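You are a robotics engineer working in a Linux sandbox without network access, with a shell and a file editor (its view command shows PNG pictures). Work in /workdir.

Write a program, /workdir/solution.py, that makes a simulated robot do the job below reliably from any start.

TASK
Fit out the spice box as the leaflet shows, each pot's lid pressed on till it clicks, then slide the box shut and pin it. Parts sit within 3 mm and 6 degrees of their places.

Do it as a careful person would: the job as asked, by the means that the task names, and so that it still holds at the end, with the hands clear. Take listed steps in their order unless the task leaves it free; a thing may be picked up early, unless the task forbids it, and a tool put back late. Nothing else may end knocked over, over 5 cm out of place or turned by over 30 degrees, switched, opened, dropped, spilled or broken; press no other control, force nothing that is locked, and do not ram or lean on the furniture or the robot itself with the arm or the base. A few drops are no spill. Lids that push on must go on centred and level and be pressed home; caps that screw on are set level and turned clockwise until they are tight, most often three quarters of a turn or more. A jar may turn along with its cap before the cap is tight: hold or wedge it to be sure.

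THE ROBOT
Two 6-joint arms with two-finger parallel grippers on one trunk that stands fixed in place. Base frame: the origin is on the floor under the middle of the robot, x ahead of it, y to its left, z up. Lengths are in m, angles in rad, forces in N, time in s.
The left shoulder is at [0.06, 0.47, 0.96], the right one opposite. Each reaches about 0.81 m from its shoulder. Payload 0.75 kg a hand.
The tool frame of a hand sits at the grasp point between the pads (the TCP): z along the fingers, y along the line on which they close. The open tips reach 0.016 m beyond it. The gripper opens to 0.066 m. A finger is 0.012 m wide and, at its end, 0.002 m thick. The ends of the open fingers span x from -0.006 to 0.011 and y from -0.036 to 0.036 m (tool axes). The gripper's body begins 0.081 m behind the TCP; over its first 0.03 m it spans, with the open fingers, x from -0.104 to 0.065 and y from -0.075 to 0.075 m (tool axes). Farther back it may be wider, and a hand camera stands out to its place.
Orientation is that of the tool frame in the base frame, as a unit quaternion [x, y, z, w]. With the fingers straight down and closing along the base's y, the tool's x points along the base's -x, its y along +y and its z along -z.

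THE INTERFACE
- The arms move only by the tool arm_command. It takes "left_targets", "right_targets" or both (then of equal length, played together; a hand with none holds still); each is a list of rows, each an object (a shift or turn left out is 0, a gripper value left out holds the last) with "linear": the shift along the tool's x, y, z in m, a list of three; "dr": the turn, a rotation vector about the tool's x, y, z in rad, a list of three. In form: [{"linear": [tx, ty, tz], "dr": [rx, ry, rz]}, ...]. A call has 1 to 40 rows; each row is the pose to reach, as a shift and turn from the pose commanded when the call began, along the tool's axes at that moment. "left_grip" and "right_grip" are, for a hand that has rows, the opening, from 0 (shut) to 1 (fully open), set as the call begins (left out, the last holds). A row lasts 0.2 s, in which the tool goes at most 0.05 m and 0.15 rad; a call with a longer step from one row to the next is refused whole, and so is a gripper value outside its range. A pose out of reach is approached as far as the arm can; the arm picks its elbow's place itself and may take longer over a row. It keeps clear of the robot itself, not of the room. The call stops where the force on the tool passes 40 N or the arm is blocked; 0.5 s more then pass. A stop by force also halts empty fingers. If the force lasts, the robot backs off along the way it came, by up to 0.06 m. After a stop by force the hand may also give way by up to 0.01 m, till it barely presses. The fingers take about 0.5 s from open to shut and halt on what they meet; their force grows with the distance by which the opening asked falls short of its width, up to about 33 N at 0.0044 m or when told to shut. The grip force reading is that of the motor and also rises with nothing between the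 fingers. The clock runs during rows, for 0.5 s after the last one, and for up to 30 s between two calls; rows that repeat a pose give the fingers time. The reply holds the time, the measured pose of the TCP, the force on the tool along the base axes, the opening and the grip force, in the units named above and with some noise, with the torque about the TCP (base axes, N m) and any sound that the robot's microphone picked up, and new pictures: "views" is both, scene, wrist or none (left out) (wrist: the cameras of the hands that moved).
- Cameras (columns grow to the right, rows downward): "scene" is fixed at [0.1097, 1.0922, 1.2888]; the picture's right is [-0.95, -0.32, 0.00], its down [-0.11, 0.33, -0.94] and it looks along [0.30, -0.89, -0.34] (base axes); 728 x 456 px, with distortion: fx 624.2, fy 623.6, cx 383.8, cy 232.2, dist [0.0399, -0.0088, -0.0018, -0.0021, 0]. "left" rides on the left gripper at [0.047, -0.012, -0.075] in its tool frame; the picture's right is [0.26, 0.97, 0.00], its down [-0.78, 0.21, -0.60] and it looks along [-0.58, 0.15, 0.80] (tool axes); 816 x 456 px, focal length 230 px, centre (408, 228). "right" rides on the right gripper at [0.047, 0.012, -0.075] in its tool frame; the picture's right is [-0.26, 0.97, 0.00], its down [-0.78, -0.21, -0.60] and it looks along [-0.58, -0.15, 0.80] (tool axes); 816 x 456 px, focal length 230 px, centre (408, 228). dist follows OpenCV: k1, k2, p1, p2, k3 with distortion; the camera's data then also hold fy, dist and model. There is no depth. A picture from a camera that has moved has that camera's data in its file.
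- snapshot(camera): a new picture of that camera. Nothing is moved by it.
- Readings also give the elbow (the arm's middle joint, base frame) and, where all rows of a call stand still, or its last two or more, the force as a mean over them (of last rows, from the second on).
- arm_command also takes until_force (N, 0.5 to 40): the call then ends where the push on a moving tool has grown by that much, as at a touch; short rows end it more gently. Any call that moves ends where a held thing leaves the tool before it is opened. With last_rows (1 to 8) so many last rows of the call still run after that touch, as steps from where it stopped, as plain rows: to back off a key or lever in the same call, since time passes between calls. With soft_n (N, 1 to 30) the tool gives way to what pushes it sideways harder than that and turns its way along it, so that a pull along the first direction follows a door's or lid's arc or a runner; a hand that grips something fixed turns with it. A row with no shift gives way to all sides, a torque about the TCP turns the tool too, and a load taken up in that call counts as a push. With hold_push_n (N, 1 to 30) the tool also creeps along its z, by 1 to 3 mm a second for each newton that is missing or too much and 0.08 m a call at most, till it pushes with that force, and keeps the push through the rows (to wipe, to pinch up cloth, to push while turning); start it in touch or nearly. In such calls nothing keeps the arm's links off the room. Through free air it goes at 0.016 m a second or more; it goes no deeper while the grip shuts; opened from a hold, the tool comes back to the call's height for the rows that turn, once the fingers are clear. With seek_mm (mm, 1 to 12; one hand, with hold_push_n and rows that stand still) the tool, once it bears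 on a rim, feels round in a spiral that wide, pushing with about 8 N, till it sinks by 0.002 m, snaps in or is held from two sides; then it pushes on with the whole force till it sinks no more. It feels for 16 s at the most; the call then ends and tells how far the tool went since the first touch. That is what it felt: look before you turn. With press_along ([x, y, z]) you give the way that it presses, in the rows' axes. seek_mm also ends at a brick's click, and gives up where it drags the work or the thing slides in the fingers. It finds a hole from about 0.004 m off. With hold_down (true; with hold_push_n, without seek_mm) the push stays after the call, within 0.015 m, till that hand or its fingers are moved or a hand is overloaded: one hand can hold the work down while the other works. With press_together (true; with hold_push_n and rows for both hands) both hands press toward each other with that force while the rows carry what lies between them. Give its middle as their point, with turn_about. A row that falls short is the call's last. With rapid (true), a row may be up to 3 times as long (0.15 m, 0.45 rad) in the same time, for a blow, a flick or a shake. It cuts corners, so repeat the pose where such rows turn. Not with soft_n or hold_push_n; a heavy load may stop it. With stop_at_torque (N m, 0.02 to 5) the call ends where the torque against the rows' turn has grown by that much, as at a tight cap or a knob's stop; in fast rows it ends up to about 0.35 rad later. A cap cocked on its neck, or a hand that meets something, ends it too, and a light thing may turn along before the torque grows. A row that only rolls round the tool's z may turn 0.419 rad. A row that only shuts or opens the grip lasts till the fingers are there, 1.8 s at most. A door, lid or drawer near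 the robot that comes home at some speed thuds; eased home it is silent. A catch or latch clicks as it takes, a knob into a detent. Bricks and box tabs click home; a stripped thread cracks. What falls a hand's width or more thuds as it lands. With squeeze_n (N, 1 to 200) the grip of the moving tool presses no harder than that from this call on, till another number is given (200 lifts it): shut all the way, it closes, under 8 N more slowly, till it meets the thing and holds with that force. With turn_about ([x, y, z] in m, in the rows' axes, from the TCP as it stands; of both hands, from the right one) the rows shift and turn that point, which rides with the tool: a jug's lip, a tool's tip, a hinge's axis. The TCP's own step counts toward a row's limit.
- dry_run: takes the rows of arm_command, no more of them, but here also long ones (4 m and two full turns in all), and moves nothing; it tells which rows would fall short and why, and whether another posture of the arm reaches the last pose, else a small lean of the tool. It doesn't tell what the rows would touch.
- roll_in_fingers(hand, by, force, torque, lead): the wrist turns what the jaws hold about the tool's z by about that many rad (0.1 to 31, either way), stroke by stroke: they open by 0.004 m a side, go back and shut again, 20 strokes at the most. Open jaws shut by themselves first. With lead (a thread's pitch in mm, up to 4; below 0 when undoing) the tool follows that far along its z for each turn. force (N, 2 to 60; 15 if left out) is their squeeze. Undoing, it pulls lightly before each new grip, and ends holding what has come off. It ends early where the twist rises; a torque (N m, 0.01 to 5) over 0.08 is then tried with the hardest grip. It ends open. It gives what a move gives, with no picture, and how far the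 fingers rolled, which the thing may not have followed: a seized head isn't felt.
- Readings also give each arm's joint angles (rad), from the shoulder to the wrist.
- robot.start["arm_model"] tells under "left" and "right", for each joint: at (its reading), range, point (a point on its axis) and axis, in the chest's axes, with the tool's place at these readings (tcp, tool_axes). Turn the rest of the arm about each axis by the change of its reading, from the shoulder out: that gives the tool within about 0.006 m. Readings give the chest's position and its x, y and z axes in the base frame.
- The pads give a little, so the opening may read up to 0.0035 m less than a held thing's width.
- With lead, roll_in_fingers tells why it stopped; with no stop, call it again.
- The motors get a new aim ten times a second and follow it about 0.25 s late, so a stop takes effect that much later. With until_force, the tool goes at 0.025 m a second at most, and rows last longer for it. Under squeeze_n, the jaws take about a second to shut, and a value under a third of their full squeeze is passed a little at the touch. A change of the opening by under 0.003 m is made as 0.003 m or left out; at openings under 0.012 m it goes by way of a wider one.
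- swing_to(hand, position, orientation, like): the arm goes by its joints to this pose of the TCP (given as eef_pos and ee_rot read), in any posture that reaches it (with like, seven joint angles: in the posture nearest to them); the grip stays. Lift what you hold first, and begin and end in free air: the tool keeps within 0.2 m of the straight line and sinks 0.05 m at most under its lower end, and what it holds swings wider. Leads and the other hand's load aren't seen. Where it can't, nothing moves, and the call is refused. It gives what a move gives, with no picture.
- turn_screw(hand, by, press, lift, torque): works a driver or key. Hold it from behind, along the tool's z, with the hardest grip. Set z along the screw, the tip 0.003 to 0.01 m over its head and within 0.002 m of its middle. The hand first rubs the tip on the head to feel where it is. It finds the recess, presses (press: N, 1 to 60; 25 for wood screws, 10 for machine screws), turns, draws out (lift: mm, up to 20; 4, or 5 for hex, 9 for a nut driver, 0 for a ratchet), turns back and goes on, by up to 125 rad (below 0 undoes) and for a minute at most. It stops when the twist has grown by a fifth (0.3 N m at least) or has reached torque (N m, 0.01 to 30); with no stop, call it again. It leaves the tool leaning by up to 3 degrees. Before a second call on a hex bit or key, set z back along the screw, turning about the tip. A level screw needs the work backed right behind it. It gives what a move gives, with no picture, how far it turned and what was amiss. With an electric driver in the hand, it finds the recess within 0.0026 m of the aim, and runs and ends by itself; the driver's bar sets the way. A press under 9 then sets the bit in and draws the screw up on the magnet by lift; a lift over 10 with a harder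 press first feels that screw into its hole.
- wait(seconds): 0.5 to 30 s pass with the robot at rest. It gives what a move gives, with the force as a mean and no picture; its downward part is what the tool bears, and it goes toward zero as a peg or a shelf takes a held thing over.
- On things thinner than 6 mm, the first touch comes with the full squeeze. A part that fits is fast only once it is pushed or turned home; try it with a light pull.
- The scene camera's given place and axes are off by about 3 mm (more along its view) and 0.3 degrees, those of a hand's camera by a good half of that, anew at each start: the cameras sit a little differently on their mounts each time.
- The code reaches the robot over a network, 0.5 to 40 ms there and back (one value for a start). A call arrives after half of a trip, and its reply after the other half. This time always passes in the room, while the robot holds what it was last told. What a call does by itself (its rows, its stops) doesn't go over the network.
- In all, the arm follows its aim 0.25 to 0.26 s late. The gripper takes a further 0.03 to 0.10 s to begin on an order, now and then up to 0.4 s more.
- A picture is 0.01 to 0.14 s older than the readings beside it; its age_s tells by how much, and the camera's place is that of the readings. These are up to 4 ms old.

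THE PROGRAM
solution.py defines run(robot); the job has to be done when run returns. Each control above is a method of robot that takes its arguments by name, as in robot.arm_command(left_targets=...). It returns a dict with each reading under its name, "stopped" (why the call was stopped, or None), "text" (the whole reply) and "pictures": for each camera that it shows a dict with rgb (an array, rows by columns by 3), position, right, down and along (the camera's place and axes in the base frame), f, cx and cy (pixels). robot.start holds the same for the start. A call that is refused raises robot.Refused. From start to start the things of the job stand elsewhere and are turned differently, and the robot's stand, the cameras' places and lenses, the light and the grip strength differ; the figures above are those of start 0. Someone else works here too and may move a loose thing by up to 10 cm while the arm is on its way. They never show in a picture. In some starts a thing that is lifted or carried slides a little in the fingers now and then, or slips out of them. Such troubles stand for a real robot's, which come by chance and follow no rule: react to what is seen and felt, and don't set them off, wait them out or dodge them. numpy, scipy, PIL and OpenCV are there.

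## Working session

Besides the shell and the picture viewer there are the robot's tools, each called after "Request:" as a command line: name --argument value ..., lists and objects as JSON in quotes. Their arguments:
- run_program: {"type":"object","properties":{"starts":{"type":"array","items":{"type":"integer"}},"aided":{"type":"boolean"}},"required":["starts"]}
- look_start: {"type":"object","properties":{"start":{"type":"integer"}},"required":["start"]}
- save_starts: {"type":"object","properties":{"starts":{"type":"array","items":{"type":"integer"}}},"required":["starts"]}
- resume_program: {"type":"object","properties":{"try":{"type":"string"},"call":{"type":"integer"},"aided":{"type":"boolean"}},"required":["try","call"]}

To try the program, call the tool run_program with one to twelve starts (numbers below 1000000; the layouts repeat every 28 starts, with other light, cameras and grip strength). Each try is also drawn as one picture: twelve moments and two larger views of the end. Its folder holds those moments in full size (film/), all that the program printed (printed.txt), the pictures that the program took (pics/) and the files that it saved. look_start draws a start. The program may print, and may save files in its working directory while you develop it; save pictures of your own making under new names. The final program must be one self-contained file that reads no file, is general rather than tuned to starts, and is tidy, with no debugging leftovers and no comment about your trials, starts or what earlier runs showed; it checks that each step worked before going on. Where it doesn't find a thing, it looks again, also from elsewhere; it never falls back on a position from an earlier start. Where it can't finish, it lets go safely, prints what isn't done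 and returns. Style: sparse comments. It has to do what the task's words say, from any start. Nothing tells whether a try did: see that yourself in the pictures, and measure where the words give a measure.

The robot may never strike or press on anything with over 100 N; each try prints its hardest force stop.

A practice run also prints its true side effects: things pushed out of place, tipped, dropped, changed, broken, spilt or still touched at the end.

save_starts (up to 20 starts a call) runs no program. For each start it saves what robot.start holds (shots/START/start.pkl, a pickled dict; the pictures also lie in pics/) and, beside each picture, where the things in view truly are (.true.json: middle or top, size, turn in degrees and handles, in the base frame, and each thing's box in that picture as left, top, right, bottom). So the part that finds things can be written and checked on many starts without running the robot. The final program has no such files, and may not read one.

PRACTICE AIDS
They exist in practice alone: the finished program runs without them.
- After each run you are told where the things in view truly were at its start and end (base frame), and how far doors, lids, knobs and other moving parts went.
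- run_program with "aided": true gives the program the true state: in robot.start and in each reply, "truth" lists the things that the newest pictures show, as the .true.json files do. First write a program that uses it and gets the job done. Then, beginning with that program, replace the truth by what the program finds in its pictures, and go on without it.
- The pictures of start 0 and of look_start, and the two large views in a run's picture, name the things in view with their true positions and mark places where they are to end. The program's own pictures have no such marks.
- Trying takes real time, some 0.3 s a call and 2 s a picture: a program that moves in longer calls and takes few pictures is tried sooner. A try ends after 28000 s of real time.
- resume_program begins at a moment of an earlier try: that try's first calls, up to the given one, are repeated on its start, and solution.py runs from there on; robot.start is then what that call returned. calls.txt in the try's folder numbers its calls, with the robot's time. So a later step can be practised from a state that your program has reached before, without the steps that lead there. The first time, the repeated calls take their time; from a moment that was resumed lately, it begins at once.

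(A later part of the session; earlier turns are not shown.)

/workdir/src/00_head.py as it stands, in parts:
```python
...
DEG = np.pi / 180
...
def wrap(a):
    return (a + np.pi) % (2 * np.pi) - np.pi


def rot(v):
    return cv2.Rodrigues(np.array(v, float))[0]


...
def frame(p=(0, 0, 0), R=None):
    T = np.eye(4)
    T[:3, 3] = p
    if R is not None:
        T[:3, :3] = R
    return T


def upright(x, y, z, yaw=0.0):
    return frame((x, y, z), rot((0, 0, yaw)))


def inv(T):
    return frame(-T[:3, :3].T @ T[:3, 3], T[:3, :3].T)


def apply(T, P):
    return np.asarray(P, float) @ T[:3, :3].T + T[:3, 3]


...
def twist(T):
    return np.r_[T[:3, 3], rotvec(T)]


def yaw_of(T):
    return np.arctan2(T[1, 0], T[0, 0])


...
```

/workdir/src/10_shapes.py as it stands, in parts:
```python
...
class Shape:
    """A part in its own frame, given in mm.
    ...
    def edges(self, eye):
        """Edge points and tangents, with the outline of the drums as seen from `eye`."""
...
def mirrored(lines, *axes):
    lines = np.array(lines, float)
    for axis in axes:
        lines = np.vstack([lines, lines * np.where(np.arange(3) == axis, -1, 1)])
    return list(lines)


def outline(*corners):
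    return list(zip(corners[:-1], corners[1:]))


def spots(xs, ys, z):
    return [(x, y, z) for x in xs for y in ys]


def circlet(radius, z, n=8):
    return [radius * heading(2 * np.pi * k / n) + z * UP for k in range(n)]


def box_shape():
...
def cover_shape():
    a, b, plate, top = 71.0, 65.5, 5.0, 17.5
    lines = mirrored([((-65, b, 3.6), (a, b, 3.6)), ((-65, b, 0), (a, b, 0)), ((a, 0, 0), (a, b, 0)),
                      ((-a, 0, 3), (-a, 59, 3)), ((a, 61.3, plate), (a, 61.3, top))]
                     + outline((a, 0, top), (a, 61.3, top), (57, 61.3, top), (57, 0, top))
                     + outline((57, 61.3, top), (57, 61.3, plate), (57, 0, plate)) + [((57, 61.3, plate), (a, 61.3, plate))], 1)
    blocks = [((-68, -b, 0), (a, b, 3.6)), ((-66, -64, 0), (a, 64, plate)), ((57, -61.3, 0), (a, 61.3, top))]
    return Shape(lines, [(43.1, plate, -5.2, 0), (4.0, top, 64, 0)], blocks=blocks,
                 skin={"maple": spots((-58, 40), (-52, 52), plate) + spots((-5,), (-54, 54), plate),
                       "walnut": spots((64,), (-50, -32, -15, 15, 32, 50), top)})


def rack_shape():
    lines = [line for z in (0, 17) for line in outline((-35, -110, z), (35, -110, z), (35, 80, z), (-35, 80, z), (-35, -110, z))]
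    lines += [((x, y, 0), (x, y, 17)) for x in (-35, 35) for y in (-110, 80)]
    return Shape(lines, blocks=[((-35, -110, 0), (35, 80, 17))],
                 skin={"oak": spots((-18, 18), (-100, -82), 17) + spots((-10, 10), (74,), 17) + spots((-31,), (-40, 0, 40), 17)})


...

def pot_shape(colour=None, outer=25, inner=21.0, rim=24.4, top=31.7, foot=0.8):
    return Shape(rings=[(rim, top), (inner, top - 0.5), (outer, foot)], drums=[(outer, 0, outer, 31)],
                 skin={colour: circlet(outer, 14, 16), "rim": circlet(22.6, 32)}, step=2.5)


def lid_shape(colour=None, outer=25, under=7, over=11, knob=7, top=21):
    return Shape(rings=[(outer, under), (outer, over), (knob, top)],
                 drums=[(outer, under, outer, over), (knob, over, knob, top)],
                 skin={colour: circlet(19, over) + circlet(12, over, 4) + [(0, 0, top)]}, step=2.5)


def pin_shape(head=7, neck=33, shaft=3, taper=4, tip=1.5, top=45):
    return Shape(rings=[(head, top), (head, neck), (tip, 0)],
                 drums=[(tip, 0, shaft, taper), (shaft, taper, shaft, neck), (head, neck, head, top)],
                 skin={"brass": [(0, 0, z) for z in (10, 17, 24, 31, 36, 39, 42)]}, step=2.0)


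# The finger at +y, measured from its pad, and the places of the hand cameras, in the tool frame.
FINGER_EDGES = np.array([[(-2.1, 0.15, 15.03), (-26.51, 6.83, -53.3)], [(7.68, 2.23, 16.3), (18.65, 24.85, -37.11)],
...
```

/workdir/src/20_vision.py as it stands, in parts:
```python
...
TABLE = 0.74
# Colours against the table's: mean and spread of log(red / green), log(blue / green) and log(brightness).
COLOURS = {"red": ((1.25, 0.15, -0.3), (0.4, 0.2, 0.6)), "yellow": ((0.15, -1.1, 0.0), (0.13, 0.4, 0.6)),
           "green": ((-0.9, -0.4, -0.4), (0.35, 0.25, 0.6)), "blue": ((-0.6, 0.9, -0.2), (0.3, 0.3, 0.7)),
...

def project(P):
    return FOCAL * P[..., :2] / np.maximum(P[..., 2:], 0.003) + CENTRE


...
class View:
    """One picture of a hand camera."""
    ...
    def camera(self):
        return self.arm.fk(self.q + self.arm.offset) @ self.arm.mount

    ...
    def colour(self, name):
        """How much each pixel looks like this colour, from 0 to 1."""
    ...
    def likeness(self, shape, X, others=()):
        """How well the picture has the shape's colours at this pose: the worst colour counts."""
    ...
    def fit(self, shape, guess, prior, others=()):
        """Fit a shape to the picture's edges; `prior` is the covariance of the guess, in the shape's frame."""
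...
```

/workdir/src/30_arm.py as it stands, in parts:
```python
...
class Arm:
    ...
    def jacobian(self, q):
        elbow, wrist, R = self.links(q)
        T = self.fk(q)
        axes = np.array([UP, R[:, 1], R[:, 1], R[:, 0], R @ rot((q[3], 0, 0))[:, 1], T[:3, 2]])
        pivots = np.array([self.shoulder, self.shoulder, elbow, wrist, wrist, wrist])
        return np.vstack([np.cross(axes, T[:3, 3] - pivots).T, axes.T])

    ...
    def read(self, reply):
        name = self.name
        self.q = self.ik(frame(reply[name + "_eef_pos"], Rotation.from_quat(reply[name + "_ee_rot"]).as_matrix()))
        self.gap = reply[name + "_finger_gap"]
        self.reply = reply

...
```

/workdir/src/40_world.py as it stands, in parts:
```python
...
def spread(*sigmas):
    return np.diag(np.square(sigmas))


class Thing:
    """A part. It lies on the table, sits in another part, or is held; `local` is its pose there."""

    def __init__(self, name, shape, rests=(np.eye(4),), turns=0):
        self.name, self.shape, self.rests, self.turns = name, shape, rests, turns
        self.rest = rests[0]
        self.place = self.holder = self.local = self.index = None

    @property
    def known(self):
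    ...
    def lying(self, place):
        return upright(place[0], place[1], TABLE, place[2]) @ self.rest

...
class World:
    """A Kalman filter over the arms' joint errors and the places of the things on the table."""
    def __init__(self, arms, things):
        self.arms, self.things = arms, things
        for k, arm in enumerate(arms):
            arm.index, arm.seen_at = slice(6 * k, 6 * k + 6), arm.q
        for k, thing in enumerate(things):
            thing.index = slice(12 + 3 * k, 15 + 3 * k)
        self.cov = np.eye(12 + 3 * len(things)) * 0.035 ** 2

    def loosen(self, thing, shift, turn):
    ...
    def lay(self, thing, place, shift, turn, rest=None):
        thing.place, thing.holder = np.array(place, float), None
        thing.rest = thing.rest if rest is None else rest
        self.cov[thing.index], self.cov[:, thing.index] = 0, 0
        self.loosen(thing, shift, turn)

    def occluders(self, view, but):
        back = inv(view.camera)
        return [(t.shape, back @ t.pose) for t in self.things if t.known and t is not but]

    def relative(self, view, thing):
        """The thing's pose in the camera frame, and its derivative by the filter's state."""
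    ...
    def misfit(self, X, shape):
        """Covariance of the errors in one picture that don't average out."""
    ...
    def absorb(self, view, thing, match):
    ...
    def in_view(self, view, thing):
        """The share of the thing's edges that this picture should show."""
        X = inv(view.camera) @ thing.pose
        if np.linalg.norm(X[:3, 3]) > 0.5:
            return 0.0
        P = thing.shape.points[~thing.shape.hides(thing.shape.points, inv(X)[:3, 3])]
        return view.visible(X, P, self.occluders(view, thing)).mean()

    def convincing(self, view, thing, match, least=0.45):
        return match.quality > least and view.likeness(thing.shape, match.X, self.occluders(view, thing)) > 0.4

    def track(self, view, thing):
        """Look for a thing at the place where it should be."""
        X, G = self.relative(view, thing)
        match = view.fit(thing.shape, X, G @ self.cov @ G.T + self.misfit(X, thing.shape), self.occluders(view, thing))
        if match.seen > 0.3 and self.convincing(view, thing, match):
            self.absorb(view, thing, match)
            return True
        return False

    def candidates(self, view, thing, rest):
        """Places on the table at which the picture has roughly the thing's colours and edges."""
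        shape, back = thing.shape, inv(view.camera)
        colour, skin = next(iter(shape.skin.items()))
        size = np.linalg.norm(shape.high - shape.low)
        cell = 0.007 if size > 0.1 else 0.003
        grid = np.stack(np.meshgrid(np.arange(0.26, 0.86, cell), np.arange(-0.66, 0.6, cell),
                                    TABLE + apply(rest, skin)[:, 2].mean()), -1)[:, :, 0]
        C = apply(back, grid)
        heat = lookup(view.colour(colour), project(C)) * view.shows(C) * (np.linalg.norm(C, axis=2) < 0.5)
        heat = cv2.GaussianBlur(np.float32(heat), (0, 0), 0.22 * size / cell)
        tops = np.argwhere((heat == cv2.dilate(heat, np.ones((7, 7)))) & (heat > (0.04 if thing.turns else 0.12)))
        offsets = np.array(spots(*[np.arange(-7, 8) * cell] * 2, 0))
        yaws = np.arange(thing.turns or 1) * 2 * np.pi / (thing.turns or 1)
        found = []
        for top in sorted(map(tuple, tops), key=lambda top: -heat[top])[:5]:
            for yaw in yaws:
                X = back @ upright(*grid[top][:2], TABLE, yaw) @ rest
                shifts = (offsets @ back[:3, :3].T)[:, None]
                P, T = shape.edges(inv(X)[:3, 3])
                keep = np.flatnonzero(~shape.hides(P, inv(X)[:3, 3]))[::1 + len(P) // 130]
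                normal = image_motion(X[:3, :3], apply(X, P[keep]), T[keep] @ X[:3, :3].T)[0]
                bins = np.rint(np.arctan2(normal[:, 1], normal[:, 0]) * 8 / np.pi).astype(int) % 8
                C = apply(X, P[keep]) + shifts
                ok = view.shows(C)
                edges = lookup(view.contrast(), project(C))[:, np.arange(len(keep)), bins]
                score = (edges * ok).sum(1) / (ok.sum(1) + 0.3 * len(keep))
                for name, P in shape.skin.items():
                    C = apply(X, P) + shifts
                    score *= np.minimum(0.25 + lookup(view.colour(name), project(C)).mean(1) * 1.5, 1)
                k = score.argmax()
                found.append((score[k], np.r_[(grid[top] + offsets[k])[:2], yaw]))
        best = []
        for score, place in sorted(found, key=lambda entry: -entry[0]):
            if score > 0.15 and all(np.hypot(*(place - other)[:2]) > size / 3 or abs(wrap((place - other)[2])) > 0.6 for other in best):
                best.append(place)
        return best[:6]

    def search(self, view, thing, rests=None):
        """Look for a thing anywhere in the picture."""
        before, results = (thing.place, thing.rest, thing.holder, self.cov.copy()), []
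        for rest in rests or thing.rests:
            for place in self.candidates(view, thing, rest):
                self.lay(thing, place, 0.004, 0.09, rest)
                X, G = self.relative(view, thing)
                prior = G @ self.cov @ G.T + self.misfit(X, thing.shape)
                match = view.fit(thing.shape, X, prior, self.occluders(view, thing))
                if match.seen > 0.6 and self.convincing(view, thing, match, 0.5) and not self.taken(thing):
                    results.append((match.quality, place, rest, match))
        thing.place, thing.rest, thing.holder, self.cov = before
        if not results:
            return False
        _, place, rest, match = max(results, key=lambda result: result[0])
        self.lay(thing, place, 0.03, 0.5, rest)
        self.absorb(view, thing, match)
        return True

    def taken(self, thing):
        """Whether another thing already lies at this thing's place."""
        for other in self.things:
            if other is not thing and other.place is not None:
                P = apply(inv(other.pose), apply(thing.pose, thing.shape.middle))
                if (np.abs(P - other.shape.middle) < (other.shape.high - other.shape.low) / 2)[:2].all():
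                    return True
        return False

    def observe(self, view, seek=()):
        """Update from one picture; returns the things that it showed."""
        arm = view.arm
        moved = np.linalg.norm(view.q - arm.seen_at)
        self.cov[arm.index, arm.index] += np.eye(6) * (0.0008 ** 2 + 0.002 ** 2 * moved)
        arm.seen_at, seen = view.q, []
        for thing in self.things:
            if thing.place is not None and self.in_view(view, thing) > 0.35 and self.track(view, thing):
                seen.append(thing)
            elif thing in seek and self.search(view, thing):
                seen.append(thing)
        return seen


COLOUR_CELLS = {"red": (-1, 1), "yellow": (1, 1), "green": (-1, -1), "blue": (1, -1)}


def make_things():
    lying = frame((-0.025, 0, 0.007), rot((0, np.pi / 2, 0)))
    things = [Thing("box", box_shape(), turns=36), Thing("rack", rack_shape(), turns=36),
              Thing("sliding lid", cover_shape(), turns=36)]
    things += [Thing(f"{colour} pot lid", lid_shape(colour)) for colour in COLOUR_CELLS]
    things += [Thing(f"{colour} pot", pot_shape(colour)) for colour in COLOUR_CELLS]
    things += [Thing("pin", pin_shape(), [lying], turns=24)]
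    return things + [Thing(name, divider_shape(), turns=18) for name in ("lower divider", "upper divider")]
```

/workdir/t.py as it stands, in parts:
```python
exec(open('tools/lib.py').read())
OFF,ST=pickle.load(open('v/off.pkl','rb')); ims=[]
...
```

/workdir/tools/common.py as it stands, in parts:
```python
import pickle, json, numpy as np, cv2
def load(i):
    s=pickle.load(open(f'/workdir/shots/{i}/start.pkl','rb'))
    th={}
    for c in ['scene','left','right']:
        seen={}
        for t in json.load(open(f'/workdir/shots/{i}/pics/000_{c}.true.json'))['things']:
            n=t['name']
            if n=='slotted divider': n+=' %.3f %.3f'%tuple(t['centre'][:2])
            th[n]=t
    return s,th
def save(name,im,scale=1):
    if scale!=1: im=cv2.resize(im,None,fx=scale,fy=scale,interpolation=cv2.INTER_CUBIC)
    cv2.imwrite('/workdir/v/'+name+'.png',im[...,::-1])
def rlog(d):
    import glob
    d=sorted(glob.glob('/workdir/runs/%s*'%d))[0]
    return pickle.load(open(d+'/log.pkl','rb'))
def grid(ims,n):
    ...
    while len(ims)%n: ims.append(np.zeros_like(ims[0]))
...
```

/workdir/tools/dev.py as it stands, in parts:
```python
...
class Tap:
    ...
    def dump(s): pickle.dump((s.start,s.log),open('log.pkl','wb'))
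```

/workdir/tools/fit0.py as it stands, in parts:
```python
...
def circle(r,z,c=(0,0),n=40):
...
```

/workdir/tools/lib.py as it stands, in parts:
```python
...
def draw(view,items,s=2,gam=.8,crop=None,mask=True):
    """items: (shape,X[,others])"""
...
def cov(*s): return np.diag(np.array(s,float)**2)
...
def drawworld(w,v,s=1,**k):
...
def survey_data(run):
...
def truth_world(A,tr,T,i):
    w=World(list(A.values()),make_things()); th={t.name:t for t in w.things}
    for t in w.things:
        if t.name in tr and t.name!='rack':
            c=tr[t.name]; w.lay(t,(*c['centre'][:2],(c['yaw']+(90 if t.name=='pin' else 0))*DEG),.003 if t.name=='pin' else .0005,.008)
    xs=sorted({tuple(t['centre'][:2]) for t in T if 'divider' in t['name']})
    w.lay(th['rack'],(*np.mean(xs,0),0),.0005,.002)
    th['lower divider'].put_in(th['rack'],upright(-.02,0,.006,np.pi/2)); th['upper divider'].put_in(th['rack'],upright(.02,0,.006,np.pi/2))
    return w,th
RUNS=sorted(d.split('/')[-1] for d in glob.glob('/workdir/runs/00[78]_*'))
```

View /workdir/v/a.png

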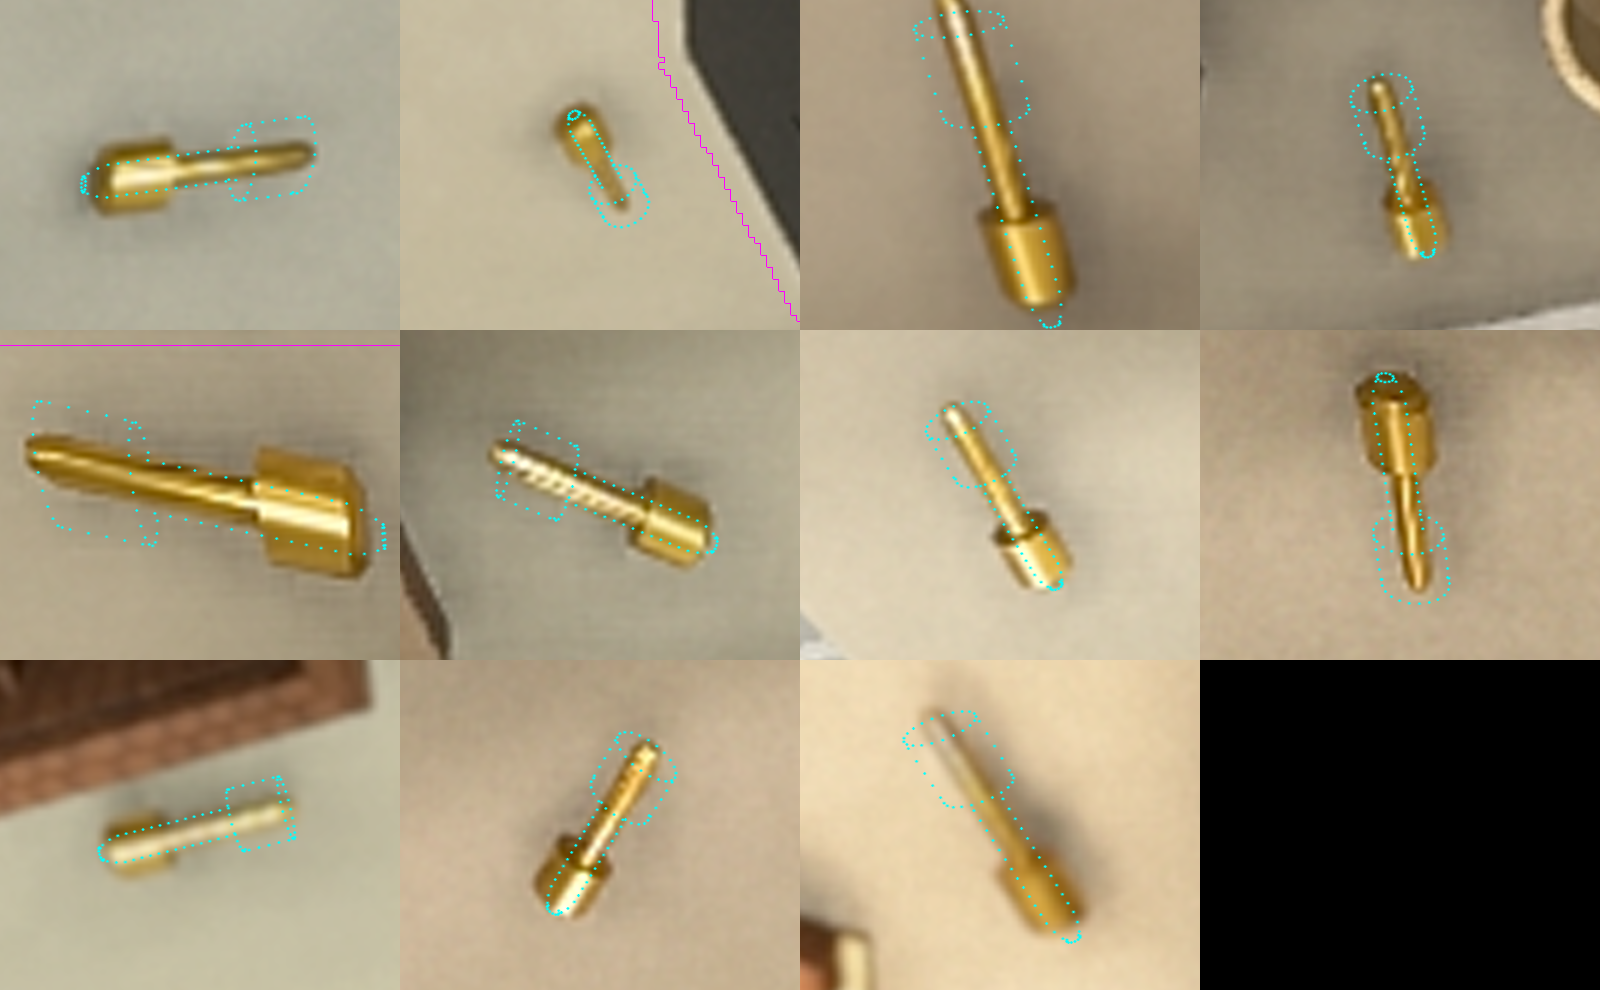

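```bash
cd /workdir && python3 - <<'E'
import re
s=open('src/10_shapes.py').read()
a=s.index('def pin_shape'); b=s.index('# The finger at')
s=s[:a]+'''def pin_shape(head=7, neck=30, shaft=2.9, taper=5, tip=1.3, top=43.3, crown=5.2):
    return Shape(rings=[(head, top), (head, neck), (tip, 0)],
                 drums=[(tip, 0, shaft, taper), (shaft, taper, shaft, neck), (head, neck, head, top)],
                 skin={"brass": circlet(4.5, 33) + circlet(4.5, 40) + circlet(1.5, 12, 4) + circlet(1.5, 22, 4)}, step=2.0)


'''+s[b:]
s=s.replace('''skin={"maple": spots((-58, 40), (-52, 52), plate) + spots((-5,), (-54, 54), plate),
                       "walnut": spots((64,), (-50, -32, -15, 15, 32, 50), top)})''','''skin={"walnut": spots((64,), (-50, -32, -15, 15, 32, 50), top),
                       "maple": spots((-58, 40), (-52, 52), plate) + spots((-5,), (-54, 54), plate)})''')
open('src/10_shapes.py','w').write(s)
s=open('src/20_vision.py').read()
a=s.index('COLOURS = '); b=s.index('def project')
s=s[:a]+'''COLOURS = {"red": ((0.92, -0.03, 0.0), (0.22, 0.1, 0.45)), "yellow": ((0.14, -1.0, 0.1), (0.1, 0.25, 0.35)),
           "green": ((-0.65, -0.4, -0.35), (0.2, 0.13, 0.45)), "blue": ((-0.32, 0.62, -0.25), (0.18, 0.17, 0.5)),
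           "walnut": ((0.39, -0.22, -0.2), (0.06, 0.08, 0.4)), "maple": ((0.01, -0.13, 0.24), (0.07, 0.12, 0.18)),
           "oak": ((0.16, -0.13, -0.24), (0.04, 0.05, 0.25)), "rim": ((0.03, -0.13, 0.15), (0.07, 0.09, 0.25)),
           "brass": ((0.14, -0.75, -0.1), (0.09, 0.23, 0.4))}


'''+s[b:]
open('src/20_vision.py','w').write(s)
s=open('src/40_world.py').read()
s=s.replace('''        self.cov = np.eye(12 + 3 * len(things)) * 0.035 ** 2
''','''        self.cov = np.zeros((12 + 3 * len(things),) * 2)
        for arm in arms:
            undo = np.linalg.inv(arm.jacobian(arm.q))
            self.cov[arm.index, arm.index] = undo @ spread(*[0.006] * 3, *[0.045] * 3) @ undo.T + 0.006 ** 2 * np.eye(6)
''')
s=s.replace('''    def convincing(self, view, thing, match, least=0.45):
        return match.quality > least and view.likeness(thing.shape, match.X, self.occluders(view, thing)) > 0.4
''','''    def convincing(self, view, thing, match, least=0.5):
        return match.quality > least and view.likeness(thing.shape, match.X, self.occluders(view, thing)) > 0.5
''')
s=s.replace('''        match = view.fit(thing.shape, X, G @ self.cov @ G.T + self.misfit(X, thing.shape), self.occluders(view, thing))
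''','''        prior = G @ self.cov @ G.T
        if np.sqrt(np.trace(prior[:2, :2])) > 0.035 * np.linalg.norm(X[:3, 3]) + 0.003:
            return self.search(view, thing)
        match = view.fit(thing.shape, X, prior + self.misfit(X, thing.shape), self.occluders(view, thing))
''')
s=s.replace('''        size = np.linalg.norm(shape.high - shape.low)
        cell = 0.007 if size > 0.1 else 0.003
''','''        size, skin = np.linalg.norm(shape.high - shape.low), apply(rest, skin)
        cell = 0.006 if size > 0.1 else 0.0025
''')
s=s.replace("TABLE + apply(rest, skin)[:, 2].mean())","TABLE + skin[:, 2].mean())")
s=s.replace("(0, 0), 0.22 * size / cell)","(0, 0), 0.7 * np.sqrt(skin.var(0).sum()) / cell)")
s=s.replace("(heat > (0.04 if thing.turns else 0.12))","(heat > 0.08)")
s=s.replace('''                X = back @ upright(*grid[top][:2], TABLE, yaw) @ rest
''','''                middle = grid[top] - rot((0, 0, yaw)) @ skin.mean(0)
                X = back @ upright(*middle, yaw) @ rest
''')
s=s.replace("np.r_[(grid[top] + offsets[k])[:2], yaw]","np.r_[(middle + offsets[k])[:2], yaw]")
s=s.replace("self.convincing(view, thing, match, 0.5)","self.convincing(view, thing, match, 0.6)")
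s=s.replace('''        self.lay(thing, place, 0.03, 0.5, rest)
''','''        if thing.place is None or rest is not thing.rest or not self.expected(view, thing, match):
            self.lay(thing, place, 0.03, 0.5, rest)
''')
s=s.replace('''    def taken(self''','''    def expected(self, view, thing, match):
        X, G = self.relative(view, thing)
        d = twist(inv(X) @ match.X)
        n = 6 if thing.turns else 3
        return d[:n] @ np.linalg.solve((G @ self.cov @ G.T + 4 * self.misfit(X, thing.shape))[:n, :n], d[:n]) < 20

    def taken(self''')
s=s.replace('''    things += [Thing(f"{colour} pot lid", lid_shape(colour)) for colour in COLOUR_CELLS]
    things += [Thing(f"{colour} pot", pot_shape(colour)) for colour in COLOUR_CELLS]
''','''    things += [Thing(f"{colour} pot", pot_shape(colour)) for colour in COLOUR_CELLS]
    things += [Thing(f"{colour} pot lid", lid_shape(colour)) for colour in COLOUR_CELLS]
''')
s=s.replace("frame((-0.025, 0, 0.007)","frame((-0.0225, 0, 0.007)")
open('src/40_world.py','w').write(s)
s=open('tools/lib.py').read()
s=s.replace("(90 if t.name=='pin' else 0)","(-90 if t.name=='pin' else 0)")
open('tools/lib.py','w').write(s)
E
cat > tools/ev_survey.py <<'E'
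exec(open('/workdir/tools/lib.py').read())
from multiprocessing import Pool
cv2.setNumThreads(1)
def one(run):
    st,A,S,tr,T=survey_data(run); w=World(list(A.values()),make_things()); ims=[]; t0=time.time(); first={}
    for k,(h,r) in enumerate(S):
        a=A[h]; a.read(r); v=View(a,r['pictures'][h]['rgb'])
        for t in w.observe(v,[t for t in w.things[:12] if not t.known]): first.setdefault(t.name,k)
        ims.append(drawworld(w,v))
    out=[]
    for t in w.things[:12]:
        if not t.known: out.append(t.name+' MISSING'); continue
        if t.name not in tr or t.name=='rack': continue
        e=(t.place[:2]-tr[t.name]['centre'][:2])*1000; y=wrap(t.place[2]-(tr[t.name]['yaw']-90*(t.name=='pin'))*DEG)/DEG*bool(t.turns)
        if np.hypot(*e)>4 or abs(y)>4: out.append('%s(%d) %s %.0f'%(t.name,first[t.name],np.round(e),y))
    save('s'+run,grid(ims[::len(ims)//8][:8],2))
    return '%s %.0fs last %d rack yaw %.1f %s'%(run,time.time()-t0,max(first.values()),w.things[1].place[2]/DEG if w.things[1].known else 999,out)
if __name__=='__main__':
    for o in Pool(2).imap(one,sys.argv[1:] or RUNS): print(o)
E
export OMP_NUM_THREADS=1 OPENBLAS_NUM_THREADS=1; time python3 tools/ev_survey.py
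```

```text
007_start14 6s last 5 rack yaw 179.9 ['box(0) [5. 2.] 1', 'sliding lid(3) [5. 1.] 0', 'red pot(0) [3. 3.] -0', 'green pot(1) [5. 4.] -0', 'blue pot(0) [4. 3.] -0', 'red pot lid(5) [3. 4.] 0', 'yellow pot lid(1) [4. 2.] 0', 'blue pot lid(4) [3. 4.] 0', 'pin MISSING']
007_start19 4s last 5 rack yaw 179.3 ['pin(2) [-3. -3.] -0']
007_start20 4s last 5 rack yaw -1.1 ['sliding lid(0) [-5. -3.] -1', 'red pot lid(1) [-0. -4.] 0', 'green pot lid(5) [ 3. -3.] 0', 'pin(0) [ 38. 147.] -90']
007_start3 4s last 7 rack yaw 179.7 ['box(0) [-4. -3.] 180', 'sliding lid(0) [-5. -3.] -0', 'green pot MISSING', 'red pot lid(7) [-5. -0.] -0', 'green pot lid(4) [-4. -1.] 0', 'blue pot lid(0) [-5. -1.] -0']
008_start29 8s last 10 rack yaw 179.5 ['sliding lid(1) [-5. -1.] -1', 'pin(5) [-5. -0.] -0']
008_start30 9s last 12 rack yaw 180.1 ['green pot MISSING', 'green pot lid(0) [-169. -258.] 0']
008_start33 9s last 6 rack yaw -0.2 ['red pot(0) [1. 4.] 0', 'green pot(1) [3. 3.] -0', 'blue pot MISSING']
008_start34 10s last 14 rack yaw -0.1 ['box(0) [ 9. -4.] -0', 'sliding lid(8) [ 7. -4.] -0', 'red pot(2) [10. -3.] 0', 'yellow pot(1) [ 9. -2.] 0', 'green pot(13) [10. -0.] 0', 'blue pot(0) [ 9. -2.] -0', 'red pot lid(14) [ 9. -2.] 0', 'yellow pot lid(1) [ 9. -4.] -0', 'green pot lid(0) [ 8. -4.] -0', 'blue pot lid(2) [10. -2.] 0', 'pin(0) [-182.  623.] 159']
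008_start35 13s last 2 rack yaw 179.3 ['sliding lid(1) [-2. -5.] -1', 'red pot(2) [ 2. -4.] 0', 'yellow pot(0) [ 5. -2.] -0', 'green pot(2) [ 3. -5.] 0', 'blue pot MISSING', 'red pot lid(1) [ 3. -6.] 0', 'yellow pot lid(0) [ 1. -5.] 0', 'blue pot lid(1) [ 3. -4.] 0', 'pin MISSING']
008_start38 8s last 14 rack yaw 180.0 ['box(0) [4. 1.] -0', 'sliding lid(0) [ 5. -0.] -0', 'red pot(4) [5. 1.] 0', 'yellow pot(2) [6. 2.] -0', 'green pot(14) [4. 4.] -0', 'blue pot(0) [5. 2.] -0', 'red pot lid(12) [4. 2.] 0', 'yellow pot lid(1) [4. 2.] -0', 'green pot lid(12) [4. 3.] -0', 'pin(1) [101. 627.] -84']
008_start39 9s last 12 rack yaw 179.7 ['box(0) [-4. -2.] -0', 'sliding lid(1) [-6. -5.] -0', 'yellow pot lid(1) [-5. -0.] -0', 'green pot lid(2) [-4. -2.] 0', 'blue pot lid(0) [-4. -0.] -0', 'pin(8) [-5. -2.] -1']
008_start40 8s last 13 rack yaw -0.4 ['pin(5) [ -6. -28.] 149']
real	0m46.347s
user	1m30.503s
sys	0m0.915s
```

```bash
cd /workdir && python3 - <<'E'
s=open('src/10_shapes.py').read()
a=s.index('def rack_shape'); b=s.index('def pot_shape')
s=s[:a]+'''def divider_edges(slot_up):
    mouth = 38 if slot_up else 0
    return mirrored([((5, 2, 38), (57.5, 2, 38)), ((5, 2, 0), (57.5, 2, 0)), ((61.5, 2, 4), (61.5, 2, 34)),
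                     ((2.4, 2, 19), (2.4, 2, abs(mouth - 3))), ((0, 2, 38 - mouth), (5, 2, 38 - mouth))], 0, 1)


def divider_shape(slot_up):
    return Shape(divider_edges(slot_up), blocks=[((-61.5, -2, 0), (61.5, 2, 38))],
                 skin={"maple": spots((-45, -30, -15, 15, 30, 45), (0,), 38)})


def rack_shape(loaded):
    lines = [line for z in (0, 17) for line in outline((-35, -110, z), (35, -110, z), (35, 80, z), (-35, 80, z), (-35, -110, z))]
    lines += [((x, y, 0), (x, y, 17)) for x in (-35, 35) for y in (-110, 80)]
    blocks = [((-35, -110, 0), (35, 80, 17))]
    for x in (-20, 20) if loaded else ():
        lines += list(np.array(divider_edges(x < 0))[..., [1, 0, 2]] + (x, 0, 6))
        blocks.append(((x - 2, -61.5, 6), (x + 2, 61.5, 44)))
    return Shape(lines, blocks=blocks,
                 skin={"oak": spots((-18, 18), (-100, -82), 17) + spots((-10, 10), (74,), 17) + spots((-31,), (-40, 0, 40), 17)})


'''+s[b:]
open('src/10_shapes.py','w').write(s)
s=open('src/40_world.py').read()
s=s.replace('rack_shape(), turns','rack_shape(True), turns')
s=s.replace('''[Thing(name, divider_shape(), turns=18) for name in ("lower divider", "upper divider")]''','''[Thing(f"{name} divider", divider_shape(name == "lower"), turns=36) for name in ("lower", "upper")]''')
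s=s.replace('''        self.place = self.holder = self.local = self.index = None
''','''        self.place = self.holder = self.local = self.index = None
        self.trust = 0
''')
s=s.replace('''                if match.seen > 0.6 and self.convincing(view, thing, match, 0.6) and not self.taken(thing):
''','''                if hasattr(self, "spy"): self.spy(view, thing, match)
                if match.seen > 0.6 and self.convincing(view, thing, match, 0.6) and self.alone(view, thing, match):
''')
a=s.index('    def taken'); b=s.index('    def observe')
s=s[:a]+'''    def halo(self, view, thing, match):
        """How much of the thing's colour lies just outside its outline."""
        P = thing.shape.edges(inv(match.X)[:3, 3])
        hull = cv2.convexHull(np.float32(project(apply(match.X, next(P)))))
        ring = np.zeros(view.free.shape, np.uint8)
        cv2.polylines(ring, [np.int32(hull)], True, 1, 13)
        cv2.polylines(ring, [np.int32(hull)], True, 0, 5)
        cv2.fillConvexPoly(ring, np.int32(hull), 0)
        return view.colour(next(iter(thing.shape.skin)))[ring * view.free > 0].mean()

    def alone(self, view, thing, match):
        """Whether the match stands out from its surroundings, and no other thing lies there."""
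        for other in self.things:
            if other is not thing and other.place is not None:
                P = apply(inv(other.pose), apply(thing.pose, thing.shape.middle))
                if (np.abs(P - other.shape.middle) < (other.shape.high - other.shape.low) / 2)[:2].all():
                    return False
        return self.halo(view, thing, match) < 0.25

'''+s[b:]
a=s.index('        for thing in self.things:\n            if thing.place is not None and self.in_view'); b=s.index('COLOUR_CELLS')
s=s[:a]+'''        for thing in self.things:
            share = self.in_view(view, thing) if thing.place is not None else 0
            if share > 0.35 and self.track(view, thing):
                thing.trust = min(thing.trust + 1, 3)
            elif (share > 0.8 or thing in seek and not thing.known) and self.search(view, thing):
                thing.trust = 1
            else:
                thing.trust -= share > 0.8
                if thing.trust <= 0:
                    thing.place = None
                continue
            seen.append(thing)
        return seen


'''+s[b:]
open('src/40_world.py','w').write(s)
s=open('tools/ev_survey.py').read()
s=s.replace("    for k,(h,r) in enumerate(S):","""    log=[]
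    def spy(v,t,m):
        if t.name in tr and t.name!='rack' and m.seen>.6:
            e=np.hypot(*((v.camera@m.X)[:2,3]-t.lying((*tr[t.name]['centre'][:2],(tr[t.name]['yaw']-90*(t.name=='pin'))*DEG))[:2,3])); y=abs(wrap(t.place[2]-(tr[t.name]['yaw']-90*(t.name=='pin'))*DEG))*bool(t.turns)
            log.append((t.name,0 if e>.03 else 1 if y>.6 else 2,m.quality,v.likeness(t.shape,m.X,w.occluders(v,t)),w.halo(v,t,m),np.linalg.norm(m.X[:3,3]),run,k))
    w.spy=spy
    for k,(h,r) in enumerate(S):""")
s=s.replace("    out=[]\n","    out=[]; com=np.median([t.place[:2]-tr[t.name]['centre'][:2] for t in w.things[:12] if t.known and t.name in tr],0)\n")
s=s.replace("['centre'][:2])*1000;","['centre'][:2]-com)*1000;")
s=s.replace("    return '%s","    return log,'%s")
s=s.replace("    for o in Pool(2).imap(one,sys.argv[1:] or RUNS): print(o)","""    LL=[]
    for l,o in Pool(2).imap(one,sys.argv[1:] or RUNS): print(o); LL+=l
    pickle.dump(LL,open('/workdir/v/spy.pkl','wb'))
    import re
    kind=lambda n:re.sub('red |green |blue |yellow ','',n)
    im=[]
    for kd in ('box','sliding lid','pot','pot lid','pin'):
        I=np.full((400,400,3),255,'u1'); cv2.putText(I,kd,(5,15),0,.5,(0,0,0))
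        for g in range(1,10): cv2.line(I,(g*40,0),(g*40,400),(220,220,220)); cv2.line(I,(0,g*40),(400,g*40),(220,220,220))
        for l in LL:
            if kind(l[0])==kd: cv2.circle(I,(int(l[2]*400),int(400-l[3]*400)),3,[(255,0,0),(0,0,255),(0,170,0)][l[1]],-1 if l[4]<.25 else 1)
        im.append(I)
    save('a',grid(im,3))""")
open('tools/ev_survey.py','w').write(s)
E
export OMP_NUM_THREADS=1 OPENBLAS_NUM_THREADS=1; time python3 tools/ev_survey.py
```

```text
007_start14 7s last 5 rack yaw 0.2 ['blue pot MISSING', 'pin MISSING']
007_start19 4s last 5 rack yaw -0.5 ['pin(2) [-3. -3.] -0']
007_start20 4s last 5 rack yaw -0.5 ['red pot MISSING', 'blue pot MISSING']
007_start3 5s last 7 rack yaw -0.1 ['box(0) [ 0. -1.] 180', 'green pot MISSING']
008_start29 9s last 10 rack yaw -0.4 []
008_start30 9s last 12 rack yaw -0.2 []
008_start33 9s last 6 rack yaw -0.2 ['blue pot MISSING']
008_start34 12s last 14 rack yaw -0.4 ['pin(8) [-4. -2.] -1']
008_start35 13s last 2 rack yaw -0.7 ['box(0) [-2. -1.] 90', 'sliding lid(1) [-5.  0.] -1', 'blue pot MISSING', 'pin MISSING']
008_start38 11s last 14 rack yaw -0.0 []
008_start39 10s last 12 rack yaw -0.2 ['sliding lid(1) [-1. -4.] -0']
008_start40 14s last 13 rack yaw -0.3 ['pin MISSING']
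real	0m58.491s
user	1m46.019s
sys	0m1.418s
```

View /workdir/v/a.png

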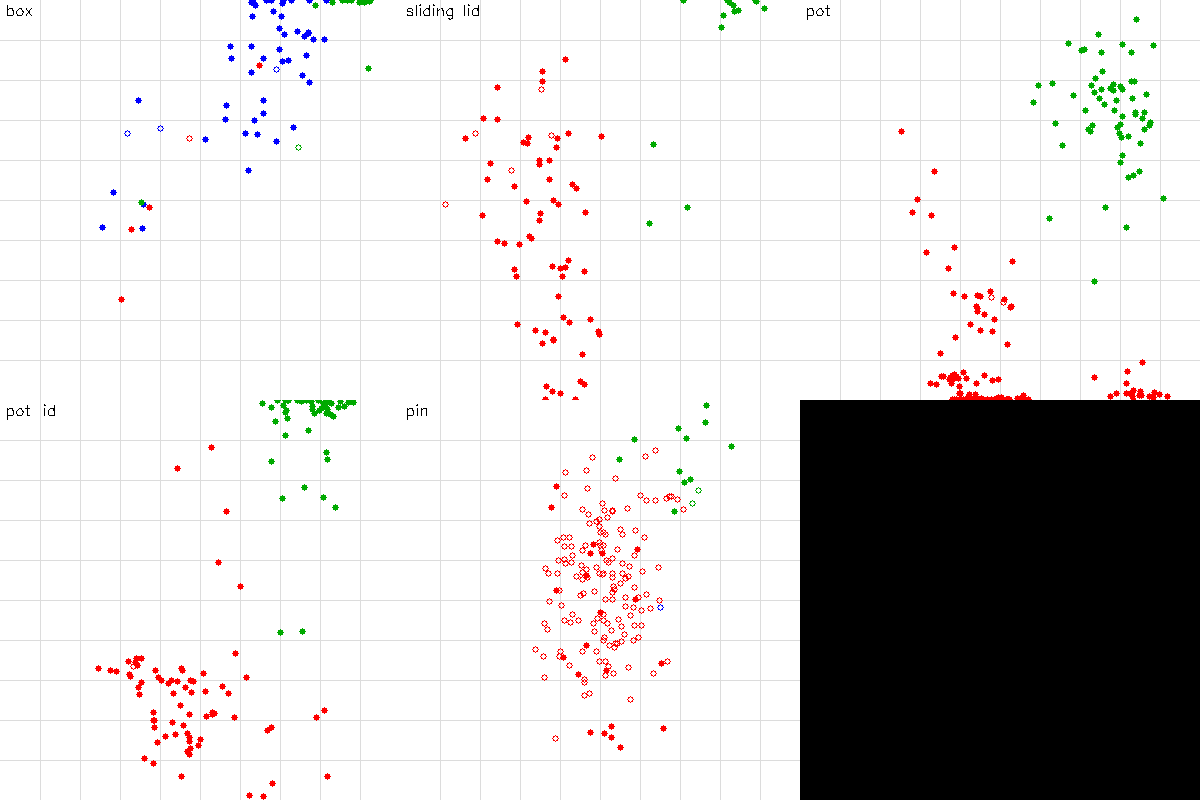

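```bash
cd /workdir && python3 - <<'E'
s=open('src/40_world.py').read()
s=s.replace('''        offsets = np.array(spots(*[np.arange(-7, 8) * cell] * 2, 0))
''','''        steps = 7 if thing.turns else 13
        offsets = np.array(spots(*[np.arange(-steps, steps + 1) * cell] * 2, 0))
''')
s=s.replace("(heat > 0.08)","(heat > 0.05)")
a=s.index('    def search'); b=s.index('    def expected')
s=s[:a]+'''    def attempt(self, view, thing, rest, place):
        """Fit the thing at a place; None unless it is convincing."""
        before = thing.place, thing.rest, thing.holder, self.cov.copy()
        self.lay(thing, place, 0.004, 0.09, rest)
        X, G = self.relative(view, thing)
        match = view.fit(thing.shape, X, G @ self.cov @ G.T + self.misfit(X, thing.shape), self.occluders(view, thing))
        if hasattr(self, "spy"): self.spy(view, thing, match)
        good = match.seen > 0.6 and self.convincing(view, thing, match, 0.56) and self.alone(view, thing, match)
        thing.place, thing.rest, thing.holder, self.cov = before
        base = view.camera @ match.X @ inv(rest)
        return (match, rest, np.r_[base[:2, 3], yaw_of(base)]) if good else None

    def search(self, view, thing):
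        """Look for a thing anywhere in the picture."""
        found = [self.attempt(view, thing, rest, place) for rest in thing.rests for place in self.candidates(view, thing, rest)]
        found = sorted(filter(None, found), key=lambda entry: -entry[0].quality)
        if not found:
            return False
        match, rest, place = found[0]
        for k in range(1, thing.sides):
            other = self.attempt(view, thing, rest, found[0][2] + (0, 0, 2 * np.pi * k / thing.sides))
            if other and other[0].quality > match.quality:
                match, rest, place = other
        if thing.place is None or rest is not thing.rest or not self.expected(view, thing, match):
            self.lay(thing, place, 0.03, 0.5, rest)
        self.absorb(view, thing, match)
        return True

'''+s[b:]
s=s.replace("rests=(np.eye(4),), turns=0):\n        self.name, self.shape, self.rests, self.turns = name, shape, rests, turns","rests=(np.eye(4),), turns=0, sides=1):\n        self.name, self.shape, self.rests, self.turns, self.sides = name, shape, rests, turns, sides")
s=s.replace('box_shape(), turns=36)','box_shape(), turns=36, sides=4)').replace("[lying], turns=24)","[lying], turns=24, sides=2)")
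s=s.replace("self.halo(view, thing, match) < 0.25","self.halo(view, thing, match) < 0.3")
open('src/40_world.py','w').write(s)
E
export OMP_NUM_THREADS=1 OPENBLAS_NUM_THREADS=1; time python3 tools/ev_survey.py; python3 - <<'E'
import pickle,numpy as np
L=pickle.load(open('/workdir/v/spy.pkl','rb'))
for l in L:
    if (l[0]=='box' and l[6] in('007_start3','008_start35') and l[2]>.6) or (l[0]=='pin' and l[1] and l[6] in('007_start14','008_start35','008_start40')): print(l[0],l[1],np.round(l[2:6],2),l[6:])
E
```

```text
007_start14 8s last 5 rack yaw 0.3 ['blue pot MISSING', 'pin MISSING']
007_start19 5s last 5 rack yaw -0.5 ['pin(2) [-3. -3.] -0']
007_start20 5s last 5 rack yaw -0.5 ['red pot MISSING', 'blue pot MISSING']
007_start3 6s last 7 rack yaw -0.1 ['box(0) [ 0. -1.] 180', 'green pot MISSING']
008_start29 10s last 10 rack yaw -0.4 []
008_start30 11s last 12 rack yaw -0.3 []
008_start33 10s last 6 rack yaw -0.2 ['blue pot MISSING']
008_start34 15s last 14 rack yaw -0.4 ['pin(8) [-4. -2.] -1']
008_start35 14s last 2 rack yaw -0.7 ['sliding lid(1) [-6. -1.] -1', 'yellow pot(0) [3. 3.] -0', 'blue pot MISSING', 'pin MISSING']
008_start38 11s last 14 rack yaw -0.1 ['blue pot(0) [ 2. -4.] -0']
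008_start39 9s last 12 rack yaw -0.2 ['sliding lid(1) [-2. -4.] -0']
008_start40 14s last 13 rack yaw -0.3 ['pin MISSING']
box 2 [0.92 0.83 0.   0.35] ('007_start3', 0)
box 1 [0.72 0.85 0.   0.35] ('007_start3', 0)
box 1 [0.77 0.79 0.01 0.34] ('007_start3', 0)
box 1 [0.71 0.85 0.01 0.34] ('007_start3', 0)
box 1 [0.71 0.85 0.01 0.34] ('007_start3', 0)
box 1 [0.72 0.85 0.   0.35] ('007_start3', 0)
box 1 [0.77 0.79 0.01 0.34] ('007_start3', 0)
box 1 [0.62 0.57 0.22 0.44] ('007_start3', 4)
box 1 [0.73 0.68 0.   0.43] ('007_start3', 4)
box 1 [0.62 0.57 0.21 0.44] ('007_start3', 4)
box 2 [0.79 0.99 0.01 0.34] ('008_start35', 0)
box 1 [0.63 0.99 0.01 0.33] ('008_start35', 0)
box 1 [0.63 0.88 0.01 0.34] ('008_start35', 0)
box 1 [0.63 0.99 0.   0.33] ('008_start35', 0)
box 1 [0.63 0.88 0.01 0.34] ('008_start35', 0)
box 1 [0.68 0.97 0.03 0.41] ('008_start35', 12)
box 2 [0.75 0.63 0.37 0.42] ('008_start35', 12)
box 1 [0.68 0.71 0.17 0.42] ('008_start35', 12)
box 0 [0.6  0.88 0.01 0.4 ] ('008_start35', 12)
box 1 [0.71 0.97 0.02 0.42] ('008_start35', 12)
box 1 [0.66 0.75 0.17 0.42] ('008_start35', 12)
box 2 [0.87 1.   0.02 0.42] ('008_start35', 12)
pin 1 [0.65 0.48 0.43 0.52] ('008_start40', 0)
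pin 2 [0.73 0.74 0.39 0.32] ('008_start40', 7)
real	1m6.300s
user	1m58.653s
sys	0m1.188s
```

```bash
cd /workdir && cat > t.py <<'E'
exec(open('tools/lib.py').read())
OFF,ST=pickle.load(open('v/off.pkl','rb')); ims=[]
for run,nm in (('008_start33','blue pot'),('008_start35','blue pot'),('008_start35','pin'),('008_start40','pin'),('007_start20','red pot'),('007_start14','pin')):
    st,A,S,tr,T=survey_data(run); w,th=truth_world(A,tr,T,0); n=0; t=th[nm]
    for k,((h,r),o) in enumerate(zip(S,OFF[run][0])):
        A[h].read(r); A[h].offset=o; v=View(A[h],r['pictures'][h]['rgb']); X=inv(v.camera)@t.pose
        if w.in_view(v,t)>.6 and n<3 and not(run=='008_start35' and h=='left'):
            m=v.fit(t.shape,X,w.misfit(X,t.shape)*4); n+=1
            print(run,nm,k,np.round([m.quality,m.seen,v.likeness(t.shape,m.X),w.halo(v,t,m)],2),[np.round((c-t.place)*[1000,1000,57]) for c in w.candidates(v,t,t.rest)][:3])
            ims.append(draw(v,[(t.shape,m.X)],3,crop=(project(apply(X,t.shape.middle)),300,260)))
save('a',grid(ims,5))
E
python3 t.py
```

```text
008_start33 blue pot 0 [0.89 1.   0.44 0.08] [array([ 109.,  146., -107.])]
008_start33 blue pot 1 [0.89 1.   0.54 0.08] [array([ 112.,  146., -107.])]
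008_start33 blue pot 12 [0.87 1.   0.57 0.08] [array([ 117.,  158., -107.])]
008_start35 blue pot 0 [0.84 1.   0.21 0.08] []
008_start35 blue pot 1 [0.81 1.   0.22 0.08] [array([ 191.,  279., -148.])]
008_start35 pin 0 [0.52 1.   0.55 0.13] [array([-122.,  415.,  273.]), array([-136.,  428.,  377.]), array([-102.,  448.,  362.])]
008_start35 pin 2 [0.59 1.   0.64 0.15] [array([  36., -250.,  362.]), array([  36., -237.,  183.]), array([ 82., 188., 198.])]
008_start35 pin 3 [0.62 1.   0.66 0.15] [array([  36., -245.,  362.]), array([  36., -247.,  183.]), array([186., -15., 377.])]
008_start40 pin 6 [0.59 1.   0.73 0.39] [array([ -1.,  -2., 353.]), array([ -7., -14., 159.]), array([ -8., -17., 323.])]
008_start40 pin 7 [0.65 1.   0.7  0.38] [array([ -1.,  -2., 353.]), array([ -4., -14., 159.]), array([ -8., -17., 323.])]
007_start20 red pot 4 [0.81 1.   0.65 0.06] [array([  0.,  -1., -72.]), array([ 195., -211.,  -72.])]
007_start20 red pot 7 [0.91 1.   0.12 0.06] [array([  0.,   1., -72.])]
007_start14 pin 0 [0.68 1.   0.97 0.14] [array([147., -57., 337.]), array([150., -20., 203.]), array([156., -23., 382.])]
007_start14 pin 3 [0.78 1.   0.91 0.12] [array([148., -86., 188.]), array([154., -63., 382.]), array([  70., -194.,  292.])]
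```

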